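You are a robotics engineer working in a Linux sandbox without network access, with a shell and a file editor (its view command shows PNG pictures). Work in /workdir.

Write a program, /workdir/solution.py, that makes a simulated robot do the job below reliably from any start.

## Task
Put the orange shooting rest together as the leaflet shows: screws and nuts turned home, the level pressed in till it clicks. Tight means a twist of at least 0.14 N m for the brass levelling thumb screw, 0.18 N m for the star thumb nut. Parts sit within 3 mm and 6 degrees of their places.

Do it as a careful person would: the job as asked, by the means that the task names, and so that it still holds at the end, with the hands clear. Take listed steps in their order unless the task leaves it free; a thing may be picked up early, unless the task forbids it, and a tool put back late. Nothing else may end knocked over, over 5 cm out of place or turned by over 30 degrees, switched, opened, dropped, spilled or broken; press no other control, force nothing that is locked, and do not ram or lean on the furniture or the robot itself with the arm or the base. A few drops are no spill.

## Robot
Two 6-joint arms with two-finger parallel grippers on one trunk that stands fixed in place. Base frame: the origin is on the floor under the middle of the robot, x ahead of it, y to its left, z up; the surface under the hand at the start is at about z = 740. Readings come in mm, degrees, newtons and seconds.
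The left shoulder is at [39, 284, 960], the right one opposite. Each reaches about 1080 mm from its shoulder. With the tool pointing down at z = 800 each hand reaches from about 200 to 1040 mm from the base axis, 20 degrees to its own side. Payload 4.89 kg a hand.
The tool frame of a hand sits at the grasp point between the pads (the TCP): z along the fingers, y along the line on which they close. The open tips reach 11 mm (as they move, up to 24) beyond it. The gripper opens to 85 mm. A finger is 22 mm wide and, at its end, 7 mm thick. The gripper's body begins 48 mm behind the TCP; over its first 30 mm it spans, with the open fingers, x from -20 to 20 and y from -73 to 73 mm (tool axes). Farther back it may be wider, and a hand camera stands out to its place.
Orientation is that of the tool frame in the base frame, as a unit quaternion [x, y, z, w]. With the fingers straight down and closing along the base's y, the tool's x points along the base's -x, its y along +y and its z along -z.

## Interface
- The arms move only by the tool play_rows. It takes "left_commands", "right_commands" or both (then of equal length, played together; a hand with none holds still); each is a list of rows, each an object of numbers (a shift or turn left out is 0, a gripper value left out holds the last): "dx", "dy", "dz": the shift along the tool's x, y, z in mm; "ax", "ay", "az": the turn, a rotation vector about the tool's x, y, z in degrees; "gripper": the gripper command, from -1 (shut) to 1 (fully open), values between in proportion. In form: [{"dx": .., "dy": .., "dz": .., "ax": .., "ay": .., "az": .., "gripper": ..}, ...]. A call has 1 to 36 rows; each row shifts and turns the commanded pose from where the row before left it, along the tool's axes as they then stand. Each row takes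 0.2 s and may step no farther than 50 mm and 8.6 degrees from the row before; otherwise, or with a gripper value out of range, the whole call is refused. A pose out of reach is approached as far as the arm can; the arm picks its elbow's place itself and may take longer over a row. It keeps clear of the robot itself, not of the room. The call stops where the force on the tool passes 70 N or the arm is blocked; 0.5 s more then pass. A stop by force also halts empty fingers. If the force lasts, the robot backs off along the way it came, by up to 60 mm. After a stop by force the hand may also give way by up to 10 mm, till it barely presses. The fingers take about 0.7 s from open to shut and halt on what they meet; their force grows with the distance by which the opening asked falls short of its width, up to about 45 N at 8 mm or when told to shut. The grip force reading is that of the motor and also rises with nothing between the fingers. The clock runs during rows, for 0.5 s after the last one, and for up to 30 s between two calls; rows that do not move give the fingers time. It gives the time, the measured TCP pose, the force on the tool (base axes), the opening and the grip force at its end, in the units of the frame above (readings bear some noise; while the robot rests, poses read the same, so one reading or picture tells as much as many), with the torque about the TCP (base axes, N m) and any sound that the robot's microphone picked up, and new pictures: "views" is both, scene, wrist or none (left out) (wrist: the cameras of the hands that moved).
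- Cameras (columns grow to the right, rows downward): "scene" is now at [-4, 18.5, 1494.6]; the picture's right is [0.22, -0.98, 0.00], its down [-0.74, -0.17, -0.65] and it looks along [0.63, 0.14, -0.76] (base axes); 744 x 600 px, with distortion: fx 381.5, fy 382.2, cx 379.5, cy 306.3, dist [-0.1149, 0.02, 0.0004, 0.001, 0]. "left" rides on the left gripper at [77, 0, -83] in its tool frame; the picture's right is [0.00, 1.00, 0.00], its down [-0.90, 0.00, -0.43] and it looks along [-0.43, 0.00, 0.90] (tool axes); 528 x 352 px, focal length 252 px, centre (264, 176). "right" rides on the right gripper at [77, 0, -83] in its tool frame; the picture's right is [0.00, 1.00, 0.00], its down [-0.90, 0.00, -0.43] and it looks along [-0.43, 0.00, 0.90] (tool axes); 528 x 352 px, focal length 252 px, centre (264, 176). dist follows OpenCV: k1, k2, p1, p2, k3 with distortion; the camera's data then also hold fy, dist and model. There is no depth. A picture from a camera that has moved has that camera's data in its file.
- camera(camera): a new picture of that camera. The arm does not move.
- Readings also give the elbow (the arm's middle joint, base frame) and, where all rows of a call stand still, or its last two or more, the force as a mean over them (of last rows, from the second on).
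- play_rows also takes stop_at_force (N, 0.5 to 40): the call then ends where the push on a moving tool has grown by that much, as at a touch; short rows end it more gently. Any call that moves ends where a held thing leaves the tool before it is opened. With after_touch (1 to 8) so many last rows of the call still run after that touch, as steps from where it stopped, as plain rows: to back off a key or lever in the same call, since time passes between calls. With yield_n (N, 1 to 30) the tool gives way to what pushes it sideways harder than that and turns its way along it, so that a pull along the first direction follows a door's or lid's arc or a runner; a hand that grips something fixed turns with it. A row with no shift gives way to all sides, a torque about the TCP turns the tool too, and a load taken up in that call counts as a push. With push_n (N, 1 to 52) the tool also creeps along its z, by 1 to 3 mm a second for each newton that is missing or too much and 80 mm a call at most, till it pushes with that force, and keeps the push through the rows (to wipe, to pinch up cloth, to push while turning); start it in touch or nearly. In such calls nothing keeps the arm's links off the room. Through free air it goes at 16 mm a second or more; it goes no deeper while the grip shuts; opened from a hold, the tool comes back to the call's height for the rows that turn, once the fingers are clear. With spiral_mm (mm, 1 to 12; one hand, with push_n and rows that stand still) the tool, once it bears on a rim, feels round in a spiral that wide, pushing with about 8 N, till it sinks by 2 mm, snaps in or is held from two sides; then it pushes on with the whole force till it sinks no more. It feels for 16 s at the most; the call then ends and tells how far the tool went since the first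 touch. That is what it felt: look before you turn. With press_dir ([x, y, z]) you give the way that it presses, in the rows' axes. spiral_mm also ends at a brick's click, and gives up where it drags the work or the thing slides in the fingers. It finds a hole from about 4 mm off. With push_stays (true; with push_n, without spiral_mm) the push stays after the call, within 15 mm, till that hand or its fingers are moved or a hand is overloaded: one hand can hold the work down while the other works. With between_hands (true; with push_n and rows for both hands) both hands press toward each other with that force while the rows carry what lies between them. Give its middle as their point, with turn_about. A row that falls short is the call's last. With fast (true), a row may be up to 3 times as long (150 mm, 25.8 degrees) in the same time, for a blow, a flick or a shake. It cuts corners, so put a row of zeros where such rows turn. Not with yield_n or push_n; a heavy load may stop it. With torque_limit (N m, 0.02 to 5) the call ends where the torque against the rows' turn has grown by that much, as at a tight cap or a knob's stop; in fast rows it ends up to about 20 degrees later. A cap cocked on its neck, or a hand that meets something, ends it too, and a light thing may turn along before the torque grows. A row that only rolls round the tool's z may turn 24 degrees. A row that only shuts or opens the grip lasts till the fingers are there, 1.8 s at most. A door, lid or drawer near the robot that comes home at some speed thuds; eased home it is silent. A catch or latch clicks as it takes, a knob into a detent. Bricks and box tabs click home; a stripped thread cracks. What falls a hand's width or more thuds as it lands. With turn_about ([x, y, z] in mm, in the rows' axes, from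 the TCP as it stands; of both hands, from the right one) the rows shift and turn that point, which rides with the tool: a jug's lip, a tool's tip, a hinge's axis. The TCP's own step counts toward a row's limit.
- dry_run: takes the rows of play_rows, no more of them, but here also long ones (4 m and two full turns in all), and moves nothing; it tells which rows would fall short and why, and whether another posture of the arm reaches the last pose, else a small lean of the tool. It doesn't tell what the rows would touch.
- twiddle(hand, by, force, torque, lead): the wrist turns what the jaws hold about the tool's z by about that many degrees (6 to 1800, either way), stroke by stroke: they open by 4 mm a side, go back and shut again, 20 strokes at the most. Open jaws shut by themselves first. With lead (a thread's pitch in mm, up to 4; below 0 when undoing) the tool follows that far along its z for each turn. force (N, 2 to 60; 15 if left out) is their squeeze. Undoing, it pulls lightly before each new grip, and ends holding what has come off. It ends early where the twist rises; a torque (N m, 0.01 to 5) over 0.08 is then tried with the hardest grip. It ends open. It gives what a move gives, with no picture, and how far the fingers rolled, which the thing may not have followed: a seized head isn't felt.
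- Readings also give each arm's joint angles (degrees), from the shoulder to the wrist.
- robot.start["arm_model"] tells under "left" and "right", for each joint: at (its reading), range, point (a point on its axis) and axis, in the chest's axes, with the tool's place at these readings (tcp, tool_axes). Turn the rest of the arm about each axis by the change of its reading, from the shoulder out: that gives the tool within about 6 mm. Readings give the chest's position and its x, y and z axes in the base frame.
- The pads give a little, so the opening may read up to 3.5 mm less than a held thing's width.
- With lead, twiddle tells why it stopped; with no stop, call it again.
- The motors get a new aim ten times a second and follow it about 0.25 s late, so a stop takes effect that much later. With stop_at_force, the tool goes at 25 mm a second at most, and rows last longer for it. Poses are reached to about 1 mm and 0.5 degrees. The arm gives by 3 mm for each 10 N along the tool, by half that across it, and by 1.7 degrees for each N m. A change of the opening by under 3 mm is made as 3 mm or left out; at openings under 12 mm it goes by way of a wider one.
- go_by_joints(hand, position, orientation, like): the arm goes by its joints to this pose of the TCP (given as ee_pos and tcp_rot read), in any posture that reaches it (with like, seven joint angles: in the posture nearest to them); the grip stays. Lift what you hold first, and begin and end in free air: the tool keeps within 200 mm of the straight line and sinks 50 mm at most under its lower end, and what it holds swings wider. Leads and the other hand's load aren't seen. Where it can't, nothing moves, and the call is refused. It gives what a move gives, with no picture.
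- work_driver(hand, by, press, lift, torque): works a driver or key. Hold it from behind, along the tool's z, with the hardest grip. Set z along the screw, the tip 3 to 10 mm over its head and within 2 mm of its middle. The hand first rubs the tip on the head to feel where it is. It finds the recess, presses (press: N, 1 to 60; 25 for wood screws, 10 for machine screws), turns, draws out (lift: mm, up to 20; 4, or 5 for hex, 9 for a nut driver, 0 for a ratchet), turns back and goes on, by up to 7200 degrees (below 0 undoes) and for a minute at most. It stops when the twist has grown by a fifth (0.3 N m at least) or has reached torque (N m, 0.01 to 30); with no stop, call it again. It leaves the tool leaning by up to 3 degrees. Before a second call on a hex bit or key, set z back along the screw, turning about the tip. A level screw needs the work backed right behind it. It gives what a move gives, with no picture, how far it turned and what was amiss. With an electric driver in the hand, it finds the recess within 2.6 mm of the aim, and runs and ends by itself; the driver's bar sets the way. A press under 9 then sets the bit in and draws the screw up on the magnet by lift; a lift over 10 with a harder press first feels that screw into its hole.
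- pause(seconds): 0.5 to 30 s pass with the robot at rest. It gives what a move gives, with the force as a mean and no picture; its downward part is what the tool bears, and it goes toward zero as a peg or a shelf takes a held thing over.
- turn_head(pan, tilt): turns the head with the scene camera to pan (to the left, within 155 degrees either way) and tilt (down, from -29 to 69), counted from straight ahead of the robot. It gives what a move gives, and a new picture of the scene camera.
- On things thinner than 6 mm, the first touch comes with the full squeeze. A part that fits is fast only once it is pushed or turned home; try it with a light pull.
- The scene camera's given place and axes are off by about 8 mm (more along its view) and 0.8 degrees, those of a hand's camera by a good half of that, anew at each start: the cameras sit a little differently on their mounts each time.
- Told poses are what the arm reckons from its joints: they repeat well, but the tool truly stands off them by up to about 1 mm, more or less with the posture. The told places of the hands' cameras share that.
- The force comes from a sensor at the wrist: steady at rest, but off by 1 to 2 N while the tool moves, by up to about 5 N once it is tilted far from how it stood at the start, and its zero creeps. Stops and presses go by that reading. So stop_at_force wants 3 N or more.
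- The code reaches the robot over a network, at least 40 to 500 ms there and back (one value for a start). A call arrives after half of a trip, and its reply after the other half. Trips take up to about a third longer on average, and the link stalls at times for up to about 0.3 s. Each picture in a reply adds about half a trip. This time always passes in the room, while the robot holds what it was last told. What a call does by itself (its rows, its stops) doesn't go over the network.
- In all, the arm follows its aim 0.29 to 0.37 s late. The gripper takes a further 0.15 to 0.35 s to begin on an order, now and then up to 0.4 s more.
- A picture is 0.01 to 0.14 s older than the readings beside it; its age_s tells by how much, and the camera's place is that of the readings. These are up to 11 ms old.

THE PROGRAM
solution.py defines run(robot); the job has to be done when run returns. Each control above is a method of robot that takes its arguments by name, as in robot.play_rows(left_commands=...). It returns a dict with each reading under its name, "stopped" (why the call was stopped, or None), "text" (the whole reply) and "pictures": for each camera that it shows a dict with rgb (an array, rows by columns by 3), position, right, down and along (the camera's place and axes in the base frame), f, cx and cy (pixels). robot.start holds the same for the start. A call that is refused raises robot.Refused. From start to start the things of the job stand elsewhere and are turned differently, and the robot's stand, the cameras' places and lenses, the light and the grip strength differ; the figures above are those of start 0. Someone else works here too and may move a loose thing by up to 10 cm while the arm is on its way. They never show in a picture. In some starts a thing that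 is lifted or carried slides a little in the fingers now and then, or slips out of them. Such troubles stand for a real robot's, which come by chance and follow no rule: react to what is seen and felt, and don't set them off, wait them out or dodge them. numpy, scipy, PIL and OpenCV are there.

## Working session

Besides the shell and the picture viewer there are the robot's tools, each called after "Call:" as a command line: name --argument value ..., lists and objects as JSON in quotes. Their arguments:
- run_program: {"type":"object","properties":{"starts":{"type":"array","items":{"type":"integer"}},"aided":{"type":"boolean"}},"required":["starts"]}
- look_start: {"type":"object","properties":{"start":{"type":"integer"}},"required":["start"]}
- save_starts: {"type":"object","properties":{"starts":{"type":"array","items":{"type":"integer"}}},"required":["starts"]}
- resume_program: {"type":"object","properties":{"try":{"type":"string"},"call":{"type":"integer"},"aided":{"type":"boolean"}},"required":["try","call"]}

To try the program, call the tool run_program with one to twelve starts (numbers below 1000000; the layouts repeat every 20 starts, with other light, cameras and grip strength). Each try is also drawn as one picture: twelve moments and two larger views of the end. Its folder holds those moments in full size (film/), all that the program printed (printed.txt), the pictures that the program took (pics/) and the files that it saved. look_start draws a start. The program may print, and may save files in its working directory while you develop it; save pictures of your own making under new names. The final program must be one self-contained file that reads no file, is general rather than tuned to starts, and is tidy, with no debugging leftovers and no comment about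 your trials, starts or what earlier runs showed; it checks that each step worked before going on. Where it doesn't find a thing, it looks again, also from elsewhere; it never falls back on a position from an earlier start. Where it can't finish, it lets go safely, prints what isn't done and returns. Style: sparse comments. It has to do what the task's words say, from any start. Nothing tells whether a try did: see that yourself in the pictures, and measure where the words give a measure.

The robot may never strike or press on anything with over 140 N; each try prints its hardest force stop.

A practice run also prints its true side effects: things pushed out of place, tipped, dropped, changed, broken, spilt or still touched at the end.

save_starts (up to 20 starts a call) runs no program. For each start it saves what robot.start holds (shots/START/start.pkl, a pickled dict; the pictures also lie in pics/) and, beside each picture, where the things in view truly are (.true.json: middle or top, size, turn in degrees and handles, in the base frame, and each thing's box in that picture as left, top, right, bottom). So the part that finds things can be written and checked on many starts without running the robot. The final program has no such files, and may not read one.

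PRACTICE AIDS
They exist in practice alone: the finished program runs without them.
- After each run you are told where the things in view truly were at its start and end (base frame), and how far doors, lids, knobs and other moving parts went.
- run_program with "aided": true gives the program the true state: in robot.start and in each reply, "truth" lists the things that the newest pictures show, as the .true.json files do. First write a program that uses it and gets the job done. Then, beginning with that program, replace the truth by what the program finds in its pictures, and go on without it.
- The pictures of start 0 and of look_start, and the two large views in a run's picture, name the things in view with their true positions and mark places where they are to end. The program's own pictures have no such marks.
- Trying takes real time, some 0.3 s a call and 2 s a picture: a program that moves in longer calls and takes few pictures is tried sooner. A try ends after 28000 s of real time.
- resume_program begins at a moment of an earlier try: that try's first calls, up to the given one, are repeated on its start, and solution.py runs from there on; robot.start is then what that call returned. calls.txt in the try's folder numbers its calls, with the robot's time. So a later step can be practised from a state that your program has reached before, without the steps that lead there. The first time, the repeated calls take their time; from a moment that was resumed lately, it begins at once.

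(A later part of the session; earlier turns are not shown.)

```bash
cd /workdir && ls && wc -l src/*.py dev/*.py && cat build.sh && cat src/a_geom.py src/b_models.py
```

```text
__pycache__
build.sh
dev
pics
runs
shots
solution.py
src
start0
   259 src/a_geom.py
   260 src/b_models.py
   385 src/c_vision.py
   238 src/d_arm.py
   151 src/e_plan.py
   152 src/f_look.py
   308 src/g_job.py
    48 dev/base.py
    15 dev/calls.py
    34 dev/data.py
     6 dev/dbg.py
    16 dev/e1.py
    14 dev/e2.py
    22 dev/e3.py
    20 dev/e4.py
    31 dev/e5.py
    50 dev/e6.py
    15 dev/lib.py
    17 dev/m1.py
    30 dev/m2.py
    52 dev/m3.py
    29 dev/m4.py
    50 dev/m5.py
    40 dev/m6.py
    89 dev/measure.py
    20 dev/mont.py
    36 dev/p1.py
     8 dev/p2.py
     8 dev/q1.py
    11 dev/t1.py
    10 dev/t2.py
    35 dev/t3.py
    23 dev/t4.py
    23 dev/t5.py
    11 dev/t6.py
    15 dev/t7.py
    22 dev/t8.py
    12 dev/t9.py
   102 dev/wrap.py
  2667 total
#!/bin/bash
# dev build: ./build.sh [LAST]
cd /workdir; (echo "import os; os.environ['OMP_NUM_THREADS']=os.environ['OPENBLAS_NUM_THREADS']='1'"; cat src/[a-z]_*.py dev/wrap.py; echo "LAST=${1:-99}"; [ -n "$2" ] && cat $2) > solution.py; python -m py_compile solution.py && echo built
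"""Puts the shooting rest together, step by step as its leaflet shows.

Lengths are in mm, angles in degrees, poses are 4 x 4 matrices in the robot's base frame.
Parts are found by fitting solid models of them to pictures from the hand cameras.
"""
import copy
import functools
import itertools
import re

import cv2
import numpy as np
from numpy.lib.stride_tricks import sliding_window_view
from scipy import ndimage
from scipy.spatial.transform import Rotation

X, Y, Z = np.eye(3)


# ---------------------------------------------------------------- geometry

def norm(v):
    return np.linalg.norm(v, axis=-1)


def unit(v):
    v = np.asarray(v, float)
    return v / np.maximum(norm(v), 1e-9)[..., None]


def shift(x=0.0, y=0.0, z=0.0):
    T = np.eye(4)
    T[:3, 3] = x, y, z
    return T


def turn(axis, degrees=1.0):
    T = np.eye(4)
    T[:3, :3] = cv2.Rodrigues(np.radians(degrees) * np.asarray(axis, float))[0]
    return T


def inv(T):
    out = np.eye(4)
    out[:3, :3] = T[:3, :3].T
    out[:3, 3] = -T[:3, 3] @ T[:3, :3]
    return out


def apply(T, points):
    return np.asarray(points, float) @ T[:3, :3].T + T[:3, 3]


def placed(T, point):
    out = T.copy()
    out[:3, 3] = point
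    return out


def rotvec(T):
    return Rotation.from_matrix(T[:3, :3]).as_rotvec(degrees=True)


def angle(a, b):
    return np.degrees(np.arccos(np.clip(np.sum(unit(a) * unit(b), axis=-1), -1, 1)))


def swing(a, b):
    """The least rotation that takes direction a to direction b."""
    axis = np.cross(a, b)
    if norm(axis) < 1e-6:
        axis = np.cross(a, X if abs(unit(a)[0]) < 0.9 else Y)
    return turn(unit(axis), angle(a, b))


def circle(radius, x=0.0, y=0.0, sides=None):
    sides = sides or (16 if radius < 5.3 else 28)
    a = 2 * np.pi * np.arange(sides) / sides
    radius *= 2 / (1 + np.cos(np.pi / sides))
    return np.c_[x + radius * np.cos(a), y + radius * np.sin(a)]


def rectangle(x0, x1, y0, y1):
    return np.array([(x0, y0), (x1, y0), (x1, y1), (x0, y1)], float)


def level(outline, z):
    return np.c_[outline, np.full(len(outline), float(z))]


def spaced(a, b, step):
    n = int(norm(b - a) / step + 0.63) or 1
    return a + (b - a) * ((np.arange(n) + 0.5) / n)[:, None]


class Solid:
    """A convex piece between two outlines with matching corners."""

    def __init__(self, low, high, tone):
        self.low, self.high, self.tone = np.asarray(low, float), np.asarray(high, float), tone
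        self.corners = np.vstack([self.low, self.high])
        self.centre = self.corners.mean(0)
        self.radius = norm(self.corners - self.centre).max()
        self.least, self.most = self.corners.min(0), self.corners.max(0)
        next_low, next_high = np.roll(self.low, -1, 0), np.roll(self.high, -1, 0)
        sides = np.cross(next_high - self.low, self.high - next_low)
        caps = [np.cross(self.low, next_low).sum(0), np.cross(self.high, next_high).sum(0)]
        middles = np.vstack([(self.low + next_high) / 2, self.low.mean(0), self.high.mean(0)])
        normals = unit(np.vstack([sides, *caps]))
        self.normals = normals * np.sign(np.sum(normals * (middles - self.centre), 1))[:, None]
        self.offsets = np.sum(self.normals * middles, 1)

    def moved(self, T):
        return Solid(apply(T, self.low), apply(T, self.high), self.tone)

    def edges(self):
        n = len(self.low)
        for i in range(n):
            j = (i + 1) % n
            yield self.low[i], self.low[j], self.normals[i], self.normals[n]
            yield self.high[i], self.high[j], self.normals[i], self.normals[n + 1]
            yield self.low[j], self.high[j], self.normals[i], self.normals[j]

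    def skin(self, step):
        """Rows of point, normal and area, spread over the surface."""
        n, rows = len(self.low), []
        for i in range(n):
            j = (i + 1) % n
            a = spaced(self.low[i], self.low[j], step)
            b = self.high[i] + (self.high[j] - self.high[i]) * ((np.arange(len(a)) + 0.5) / len(a))[:, None]
            points = np.vstack([spaced(p, q, step) for p, q in zip(a, b)])
            area = norm(np.cross(self.high[j] - self.low[i], self.high[i] - self.low[j])) / 2
            rows.append(np.c_[points, np.tile([*self.normals[i], area / len(points)], (len(points), 1))])
        for outline, normal in ((self.low, self.normals[n]), (self.high, self.normals[n + 1])):
            u = unit(outline[1] - outline[0])
            v = np.cross(normal, u)
            us, vs = (outline - outline[0]) @ u, (outline - outline[0]) @ v
            grid = spaced(us.min() * u, us.max() * u, step)[:, None] + spaced(vs.min() * v, vs.max() * v, step)
            points = outline[0] + grid.reshape(-1, 3)
            area = np.ptp(us) * np.ptp(vs) / len(points)
            points = points[(points @ self.normals.T - self.offsets).max(1) < 0.01]
            rows.append(np.c_[points, np.tile([*normal, area], (len(points), 1))])
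        return np.vstack(rows)


def prism(outline, z0, z1, tone):
    return Solid(level(outline, z0), level(outline, z1), tone)


def box(x0, x1, y0, y1, z0, z1, tone):
    return prism(rectangle(x0, x1, y0, y1), z0, z1, tone)


def rod(radius, z0, z1, tone, x=0.0, y=0.0):
    return prism(circle(radius, x, y), z0, z1, tone)


def slab(outline, y0, y1, tone):
    """An outline in the x-z plane, drawn out along y."""
    return prism(np.asarray(outline, float), -y1, -y0, tone).moved(turn(X, 90))


class Mark:
    """The rim of a hole, or a patch of colour, on a face that looks up (or down)."""

    def __init__(self, outline, z, tone=None, up=1):
        self.points, self.normal, self.tone = level(outline, z), Z * up, tone

    def covers(self, points):
        sides = np.cross(np.roll(self.points, -1, 0) - self.points, Z)
        inside = (points @ sides.T - np.sum(sides * self.points, 1)).max(1) < 0
        return inside & (abs(points[:, 2] - self.points[0, 2]) < 0.05)


class Shape:
    """A union of solids, with samples of its edges and of its surface."""

    def __init__(self, solids, marks=(), step=2.5):
        self.solids, self.marks, self.step = solids, marks, step
        self.normals = np.vstack([s.normals for s in solids]).astype(np.float32)
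        self.offsets = np.concatenate([s.offsets for s in solids]).astype(np.float32)
        self.firsts = np.cumsum([0] + [len(s.offsets) for s in solids[:-1]])
        self.corners = np.vstack([s.corners for s in solids])
        self.centre = np.average([s.centre for s in solids], 0, [np.prod(s.most - s.least) for s in solids])
        self.radius = norm(self.corners - self.centre).max()

    def distance(self, points):
        """Signed distance to the surface; it reads short beside corners."""
        beyond = self.normals @ points.T.astype(np.float32) - self.offsets[:, None]
        return np.min([part.max(0) for part in np.split(beyond, self.firsts[1:])], axis=0)

    def hides(self, points, eye):
        room = self.offsets[:, None] - 0.2 - self.normals @ points.T.astype(np.float32)
        rate = self.normals @ (eye - points).T.astype(np.float32)
        rate[abs(rate) < 1e-6] = 1e-6
        at = room / rate
        enter = np.maximum.reduceat(np.where(rate < 0, at, 0), self.firsts)
        leave = np.minimum.reduceat(np.where(rate > 0, at, 1), self.firsts)
        return (leave > np.maximum(enter, 0)).any(0)

    def edges(self):
        """Rows of point, tangent, the normals of both faces, length and sharpness."""
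        lines = [edge for s in self.solids for edge in s.edges()]
        count = len(lines)
        for m in self.marks:
            lines += [(a, b, m.normal, m.normal) for a, b in zip(m.points, np.roll(m.points, -1, 0))]
        rows = []
        for i, (a, b, n1, n2) in enumerate(lines):
            points = spaced(a, b, self.step)
            rest = [*unit(b - a), *n1, *n2, norm(b - a) / len(points), i >= count or n1 @ n2 < 0.82]
            rows.append(np.c_[points, np.tile(rest, (len(points), 1))])
        rows = np.vstack(rows)
        p, n1, n2 = rows[:, :3], rows[:, 6:9], rows[:, 9:12]
        past1, past2, outside = (self.distance(p + 0.3 * d) < 0 for d in (n1 - n2, n2 - n1, n1 + n2))
        crease = outside & (past1 ^ past2) & (self.distance(p) > -0.1)
        free = ~outside & ~past1 & ~past2
        return rows[crease | free | (norm(n1 - n2) < 1e-6) & ~outside]

    def skin(self):
        """Rows of point, normal and area, and the tone at each."""
        rows = [s.skin(self.step * 1.3) for s in self.solids]
        tones = np.concatenate([np.full(len(r), s.tone, object) for r, s in zip(rows, self.solids)])
        rows = np.vstack(rows)
        for m in self.marks:
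            tones[m.covers(rows[:, :3])] = m.tone
        keep = self.distance(rows[:, :3] + 0.3 * rows[:, 3:6]) > 0
        return rows[keep], tones[keep]

    def edges_from(self, eye):
        rows = self.edges
        ray = eye - rows[:, :3]
        front1, front2 = np.sum(ray * rows[:, 6:9], 1) > 0, np.sum(ray * rows[:, 9:12], 1) > 0
        rows = rows[(front1 ^ front2) | front1 & (rows[:, 13] > 0)]
        return rows[~self.hides(rows[:, :3], eye)]


def moved(solids, T):
    return [s.moved(T) for s in solids]


def clearance(points, solids, within):
    """Distance of each point from the solids, counted up to `within`."""
    flat = points.reshape(-1, 3).T
    out = np.full(flat.shape[1], float(within))
    least, most = flat.min(1) - within, flat.max(1) + within
    for s in solids:
        if (s.least < most).all() and (s.most > least).all():
            near = np.nonzero(flat[2] < s.most[2] + within)[0]
            for k in (0, 1):
                near = near[abs(flat[k, near] - (s.least[k] + s.most[k]) / 2) < (s.most[k] - s.least[k]) / 2 + within]
            out[near] = np.minimum(out[near], (s.normals @ flat[:, near] - s.offsets[:, None]).max(0))
    return out.reshape(points.shape[:-1])


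def carried(poses, points):
    """The points at each of the poses."""
    return points @ poses[:, :3, :3].transpose(0, 2, 1) + poses[:, None, :3, 3]


# ---------------------------------------------------------------- the hand

CAMERA = shift(77, 0, -83) @ turn(Y, -25.5) @ turn(Z, 90)
DOWN = turn(Y, 180)
OPEN = 85.0


def tip_reach(gap):
    """How far the finger tips reach beyond the TCP."""
    return np.sqrt(57.5 ** 2 - (gap / 2 - 5.7) ** 2) - 33


def link(a, b, half):
    along = unit(np.subtract(b, a)) * half
    across = np.array([-along[1], along[0]])
    return [a - 0.7 * along - across, b + 0.7 * along - across, b + 0.7 * along + across, a - 0.7 * along + across]


@functools.cache
def hand_model(gap):
    """The solids of the fingers and of the rest of the hand, in the tool frame."""
    tip, y = tip_reach(gap), gap / 2
    pivot = np.array([y + 7.5, tip - 44.5])
    knuckle = pivot + (18, -6.5)
    crank = np.arctan2(pivot[1] + 77.5, pivot[0] - 13.2) - 0.99
    elbow = np.array([30.6 + 31.7 * np.cos(crank), -83.5 + 31.7 * np.sin(crank)])

    def pair(outline, half):
        return [slab([(k * a, b) for a, b in outline], -half, half, 'black').moved(turn(Z, 90)) for k in (1, -1)]

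    fingers = pair(rectangle(y, y + 7.5, tip - 37.5, tip), 11)
    fingers += pair([(y + 7, tip - 3), (y + 12, tip - 3), (y + 14, tip - 20), (y + 14, tip - 40), (y + 7, tip - 40)], 8)
    body = pair(link(np.array([13.2, -77.5]), pivot, 6), 19.5) + pair(link(pivot, knuckle, 6), 13.5)
    body += pair(link(knuckle, elbow, 6), 13.5) + pair(link(np.array([30.6, -83.5]), elbow, 6), 9)
    body += [Solid(level(rectangle(-16, 16, -42, 42), -80), level(rectangle(-16, 16, -20, 20), -48), 'black'),
             box(-16, 16, -42, 42, -98, -80, 'black'), box(-55, -20, -17, 17, -122, -83, 'black'),
             box(-16, 16, -16, 16, -28, 0, 'black').moved(CAMERA), rod(39, -190, -96, 'black')]
    return fingers, body


@functools.cache
def hand_points(gap):
    """Surface samples of the hand, and the room that each one needs."""
    fingers, body = hand_model(gap)
    fine = np.vstack([Shape(fingers, step=5).skin[0][:, :3], Shape(fingers, step=4).edges[:, :3],
                      fingers[0].corners, fingers[1].corners])
    coarse = np.vstack([s.skin(14)[::1 if len(s.low) < 9 else 2, :3] for s in body] + [s.corners for s in body])
    return np.vstack([fine, coarse]), np.r_[np.zeros(len(fine)), np.full(len(coarse), 4.0)]


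# ---------------------------------------------------------------- the bench, in the frame of the tripod base

TABLE = -12.0
FEET = [(125 * np.cos(a), 125 * np.sin(a)) for a in np.radians([60, -60, 180])]
FOOT_TOP, LEVEL_X, LEVEL_TOP, HUB_TOP, POST_TOP = 26.0, -75.0, 43.5, 56.0, 72.0
RACK_HOLES, RACK_TOP = [(-145, 265), (-145, 327.5), (-145, 390)], 34.0
# Where a part stands in its holder and how deep, and in which of its rests it can be laid down.
STANDS = {'ring': [(-45, 215, 10, 5)], 'wheel': [(-35, 345, 8, 6)], 'pin': [(85, 345, 5.5, 18)],
          'column': [(75, 220, 3.5, 50.5)], 'washer': [(-80, -385, 12, 5), (-135, -385, 12, 5)],
          'screw': [(x, y, 4, 30) for x, y in RACK_HOLES]}
LAYS = {'screw': [1], 'level': [0, 1], 'wheel': [0], 'column': [0, 1], 'cradle': [0], 'jaw': [0, 1], 'nut': [0, 1],
        'bag': [0, 1], 'pin': [1]}

TRIPOD = Shape(
    [rod(29.8, 3, HUB_TOP, 'orange'), rod(16.7, HUB_TOP, POST_TOP, 'steel'), rod(11.4, 28, LEVEL_TOP, 'orange', LEVEL_X)]
    + [rod(15.8, 0, FOOT_TOP, 'orange', x, y) for x, y in FEET]
    + [slab([(20, 3), (117, 3), (117, 20.5), (20, 41.5)], -11.5, 11.5, 'orange').moved(turn(Z, a)) for a in (60, -60, 180)],
    [Mark(rectangle(-9.2, 9.2, -9.2, 9.2), POST_TOP), Mark(circle(5.3, LEVEL_X), LEVEL_TOP)]
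    + [Mark(circle(4.3, x, y), FOOT_TOP) for x, y in FEET], step=3.5)
HOLDERS = Shape(
    [box(-159.8, -130.2, 245.2, 409.8, 0, RACK_TOP, 'wood'), box(-133.8, -116.2, 151.2, 168.8, 0, 12, 'wood'),
     box(57.2, 92.8, 202.2, 237.8, 0, 54, 'wood'), box(73.2, 96.8, 333.2, 356.8, 0, 23.5, 'wood')]
    + [box(-2.3, 45.3, y - 6, y + 6, 0, 35, 'wood') for y in (-260, -380)]
    + [rod(2.6, 0, 11, 'wood', -135, y) for y in (-70, 70)],
    [Mark(circle(4.4, x, y), RACK_TOP) for x, y in RACK_HOLES]
    + [Mark(circle(5.4, -125, 160), 12), Mark(rectangle(65.3, 84.7, 210.3, 229.7), 54)], step=3.5)
POSTS = ([rod(21, 0, 10, 'wood', -45, 215), rod(16, 10, 15, 'wood', -45, 215),
          rod(21, 0, 8, 'wood', -35, 345), rod(16, 8, 14, 'wood', -35, 345)]
         + [rod(r, 0, top, 'wood', x, -385) for x in (-80, -135) for r, top in ((5.8, 12), (3, 17))])
BOARD = box(-178, 128, -428, 428, TABLE, -0.5, 'wood')
MAT = box(-177, 127, -427, 427, -1, 0, 'board')
TOP = box(-440, 370, -490, 1400, TABLE - 60, TABLE, 'wood')
SURROUNDINGS = [slab([(140, TABLE), (340, TABLE), (290, 260), (273, 260), (140, 0)], -217, 217, None),
                box(-180, 130, 438, 1400, TABLE, 2, None), box(-110, 130, 505, 1400, TABLE, 110, None),
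                box(15, 55, 452, 505, TABLE, 135, None), box(70, 125, 480, 505, TABLE, 100, None),
                slab([(135, TABLE), (340, TABLE), (290, 260), (268, 260), (135, 0)], 580, 1400, None),
                box(385, 500, -2000, 2000, -750, 1500, None)]


# ---------------------------------------------------------------- the parts

def spins(count):
    return [turn(Z, 360 * k / count) for k in range(count)]


class Grip:
    """The tool's pose in a part's frame when the pads close on `width` at `point`.

    They close along `across`; the fingers lean by `lean` from the part's -z, reach `depth` past the point
    and stand `aside` from it.
    """

    def __init__(self, point, across, width, depth, lean, aside, flip, cost):
        self.width, self.lean, self.cost, self.point = width, lean, cost, np.array(point, float)
        self.opening, self.axial = min(round(width) + 13, 85), lean == 0 and point[2] > 20
        self.pose = (shift(*point) @ turn(Z, across - 90) @ DOWN @ turn(Y, lean)
                     @ shift(aside, 0, depth - tip_reach(width)) @ turn(Z, flip))


def grips(point, across, width, depth, leans=range(-165, 181, 15), cost=0.0, asides=(0,)):
    return [Grip(point, across, width, depth, lean, aside, flip, cost + abs(aside) / 4)
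            for lean in leans for aside in asides for flip in (0, 180) if lean or not aside]


def end_grips(height, width, depth, cost):
    """Grips that close along the part's axis."""
    found = grips((0, 0, 0), 90, width, depth, [0], cost)
    for grip in found:
        grip.pose, grip.point = shift(z=height) @ turn(X, 90) @ grip.pose, height * Z
    return found


class Kind:
    """A sort of part: its shape, its symmetry, how it can lie and how it can be held."""

    def __init__(self, name, solids, marks, symmetry, rests, holds, wobble=0):
        self.name, self.symmetry, self.holds = name, np.array(symmetry), holds
        self.shape = Shape(solids, marks, step=2.0 if Shape(solids).radius < 40 else 3.0)
        self.rough = Shape(solids, marks, step=max(3.0, self.shape.radius / 9))
        self.rests, self.wobble = rests, wobble
        self.spins = self.symmetry[:1] if name == 'wheel' else self.symmetry

    def grips(self):
        """The holds in which the open hand can come in without touching the part."""
        def clear(grip):
            points, needs = hand_points(grip.opening)
            way = np.array([grip.pose @ shift(z=-back) for back in (0, 8, 20, 35)])
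            return (clearance(carried(way, points), self.shape.solids, 8) - needs / 2).min() > 0.3
        return [grip for grip in self.holds if clear(grip)]

    def points(self):
        return np.vstack([self.rough.edges[:, :3], self.rough.skin[0][:, :3]])

    def nearest(self, place, pose):
        """The place, spun by the part's symmetry to lie nearest to the pose."""
        if len(self.symmetry) == 24:
            return placed(swing(pose[:3, 2], place[:3, 2]) @ pose, place[:3, 3])
        return max(place @ self.symmetry, key=lambda T: np.sum(T[:3, :3] * pose[:3, :3]))

    def misfit(self, pose, place):
        """How far, in mm and degrees, a pose is from a place."""
        place = self.nearest(place, pose)
        return norm(apply(pose, self.shape.centre) - apply(place, self.shape.centre)), norm(rotvec(inv(place) @ pose))


def make_kinds():
    upright, flipped, side = np.eye(4), turn(Y, 180), turn(Y, 90)
    half = range(0, 181, 15)
    star = np.array([(r * np.cos(a), r * np.sin(a)) for k in range(5) for d, r in ((-7, 13.8), (0, 14.4), (7, 13.8))
                     for a in [np.radians(72 * k + d)]])
    spoke = moved([rod(4, 22, 38, 'steel'), rod(6.7, 38, 53.8, 'black')], shift(z=7) @ turn(Y, 90))
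    ear = [(21.2, 34.5), (44.2, 34.5), (44.2, 50), (41, 54.5), (32, 54.5), (27, 51)]
    kinds = [
        Kind('base', TRIPOD.solids, TRIPOD.marks, spins(1), [upright], []),
        Kind('holders', HOLDERS.solids, HOLDERS.marks, spins(1), [upright], []),
        Kind('screw', [rod(3.8, 0.5, 30, 'steel'), rod(7.6, 30, 35.7, 'brass'), rod(14.45, 35.7, 46.5, 'brass')], [],
             spins(24), [upright, turn(Y, 72), side, flipped], grips((0, 0, 41), 90, 30, 6, half, asides=(0, 5))
             + end_grips(23.5, 46.5, 5, 2) + end_grips(41, 11, -8.5, 3)),
        Kind('level', [rod(5, 0, 8, 'black'), rod(10.9, 8, 19.2, 'black')], [Mark(circle(9.1), 19.2, 'green')],
             spins(24), [upright, side, turn(Y, 55), flipped], grips((0, 0, 13.5), 90, 22, 4, half, asides=(0, -6, 6))
             + grips((0, 0, 11), 90, 22, 2.5, half[6:], 1, (0, -6, 6)) + end_grips(9.6, 19.4, 4, 2)),
        Kind('ring', [rod(26.7, 0, 4, 'brass')], [Mark(circle(17.8), 4), Mark(circle(17.8), 0, up=-1)],
             spins(24), [upright], grips((0, 0, 2), 90, 54, 3.5, half[:4]) + grips((0, 0, 2), 90, 54, 1, half[:1], 1), 20),
        Kind('wheel', [rod(25.8, 0, 14, 'steel')] + [s for a in (-90, 30, 150) for s in moved(spoke, turn(Z, a))],
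             [Mark(circle(17.8), 14), Mark(circle(17.8), 0, up=-1)], spins(3), [upright],
             [g for a in (0, 120, 240) for g in grips(apply(turn(Z, a), (0, -5, 7)), a, 52, 4.5, range(-30, 31, 15))], 20),
        Kind('column', [box(-8.7, 8.7, -8.7, 8.7, 0, 93.7, 'steel'), rod(21.8, 50.5, 56.2, 'black')], [],
             spins(4), [upright, turn(Y, 77), turn(Y, 77) @ turn(Z, 45), turn(Y, 109), flipped],
             grips((0, 0, 80), 90, 17.6, 9, half) + grips((0, 0, 18), 90, 17.6, 7, half, 1)
             + grips((0, 0, 53), 90, 44, 6, half, 2)),
        Kind('cradle', [rod(17.7, 0, 30.3, 'black'), box(-28.4, 28.4, -85.6, 85.6, 30.3, 38, 'black'),
                        box(26.3, 28.4, -85.6, 85.6, 38, 41.6, 'black'), box(-28.4, -26.3, -85.6, 85.6, 38, 41.6, 'black'),
                        box(20, 75.4, -7.8, 7.8, 30.3, 34, 'black'), rod(7.7, 30.3, 55.8, 'black', 75.4)]
             + [rod(2.7, 38, 58, 'steel', 0, y) for y in (-68, 68)], [Mark(circle(4.3, 75.4), 55.8)],
             spins(1), [upright, flipped, turn(Y, -90)],
             [g for y, cost in ((23, 0), (-23, 0), (40, 1), (-40, 1)) for g in grips((0, y, 36), 0, 57, 8, cost=cost)], 30),
        Kind('jaw', [box(-17, 21.5, -24.8, 24.8, 0, 3.4, 'steel'), box(18.2, 21.5, -24.8, 24.8, 3.4, 27.8, 'steel')],
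             [Mark(circle(3.2), 3.4, 'hole'), Mark(circle(3.2), 0, 'hole', -1)],
             spins(1), [upright, side, turn(X, 90), turn(X, -90), turn(Y, -147)],
             grips((19.85, 0, 22), 0, 3.4, 5, range(-60, 61, 15)) + grips((19.85, 0, 18), 90, 50, 8, cost=1)
             + grips((-8, 0, 1.7), 90, 50, 3, cost=2), 32),
        Kind('washer', [rod(9.8, 0, 3, 'white')], [Mark(circle(3.5), 3), Mark(circle(3.5), 0, up=-1)],
             spins(24), [upright], grips((0, 0, 1.5), 90, 20, 3.5, half[:4]) + grips((0, 0, 1.5), 90, 20, 0.5, half[:1], 1), 20),
        Kind('nut', [rod(7.1, 0, 21, 'black'), prism(star, 21, 33, 'black')], [],
             spins(5), [upright, turn(Y, -90), turn(Y, -72), flipped],
             grips((1.2, 0, 27), 0, 26.5, 2.5, half[:1]) + grips((0, 0, 27), 90, 27.5, 3, cost=1)
             + grips((0, 0, 9), 90, 14.4, 3, cost=2) + end_grips(16.5, 33, 4, 2)),
        Kind('bag', [box(-44.2, 44.2, -24.4, 24.4, 0, 34.5, 'leather')]
             + [slab([(k * x, z) for x, z in ear], -24.4, 24.4, 'leather') for k in (1, -1)], [],
             spins(2), [upright, turn(X, 90), side, flipped],
             grips((0, 0, 22), 90, 50, 7), 12),
        Kind('pin', [rod(3.9, 0, 62, 'steel'), rod(5.9, 18, 20.5, 'steel'), rod(8.8, 62, 80.2, 'red'),
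                     Solid(level(circle(8.8), 80.2), level(circle(6), 83.3), 'red')], [],
             spins(24), [upright, turn(Y, 85), flipped], grips((0, 0, 72), 90, 18, 7, half)),
    ]
    return {k.name: k for k in kinds}


KINDS = make_kinds()


class Part:
    def __init__(self, name, fast=False):
        self.kind, self.name, self.fast = KINDS[name], name, fast
        self.pose, self.solids, self.views, self.riders = None, [], [], []

    def put(self, pose):
        """Sets the pose; whatever sits on the part goes along."""
        for rider in self.riders:
            rider.put(pose @ inv(self.pose) @ rider.pose)
        if pose is not None and len(self.kind.symmetry) == 24:
            across = np.cross(Z, pose[:3, 2]) if abs(pose[2, 2]) < 0.99 else Y
            pose = pose @ turn(Z, np.degrees(np.arctan2(-across @ pose[:3, 0], across @ pose[:3, 1])))
        self.pose, self.views = pose, []
        self.solids = [] if pose is None else moved(self.kind.shape.solids, pose)

    @property
    def centre(self):
        return apply(self.pose, self.kind.shape.centre)


class World:
    """Where the bench and the parts are believed to be."""

    def __init__(self):
        names = 'screw screw screw level ring wheel column cradle jaw jaw washer washer nut nut bag pin'
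        self.base, self.holders = Part('base', True), Part('holders', True)
        self.parts = [self.base, self.holders] + [Part(name) for name in names.split()]
        self.bench, self.fixed, self.unseen = None, [], []

    def set_bench(self, pose):
        self.bench, self.fixed = pose, moved([TOP, BOARD, MAT] + POSTS + SURROUNDINGS, pose)
        self.base.put(pose)
        self.holders.put(pose)

    def named(self, name):
        return [part for part in self.parts if part.name == name]

    def solids(self, without=()):
        return self.fixed + self.unseen + [s for p in self.parts if p not in without for s in p.solids]

    def floor(self, points):
        """The height of the board or table under each point."""
        local = apply(inv(self.bench), points)
        on_board = (local[..., :2] > BOARD.least[:2]).all(-1) & (local[..., :2] < BOARD.most[:2]).all(-1)
        return self.bench[2, 3] + np.where(on_board, 0, TABLE)
```

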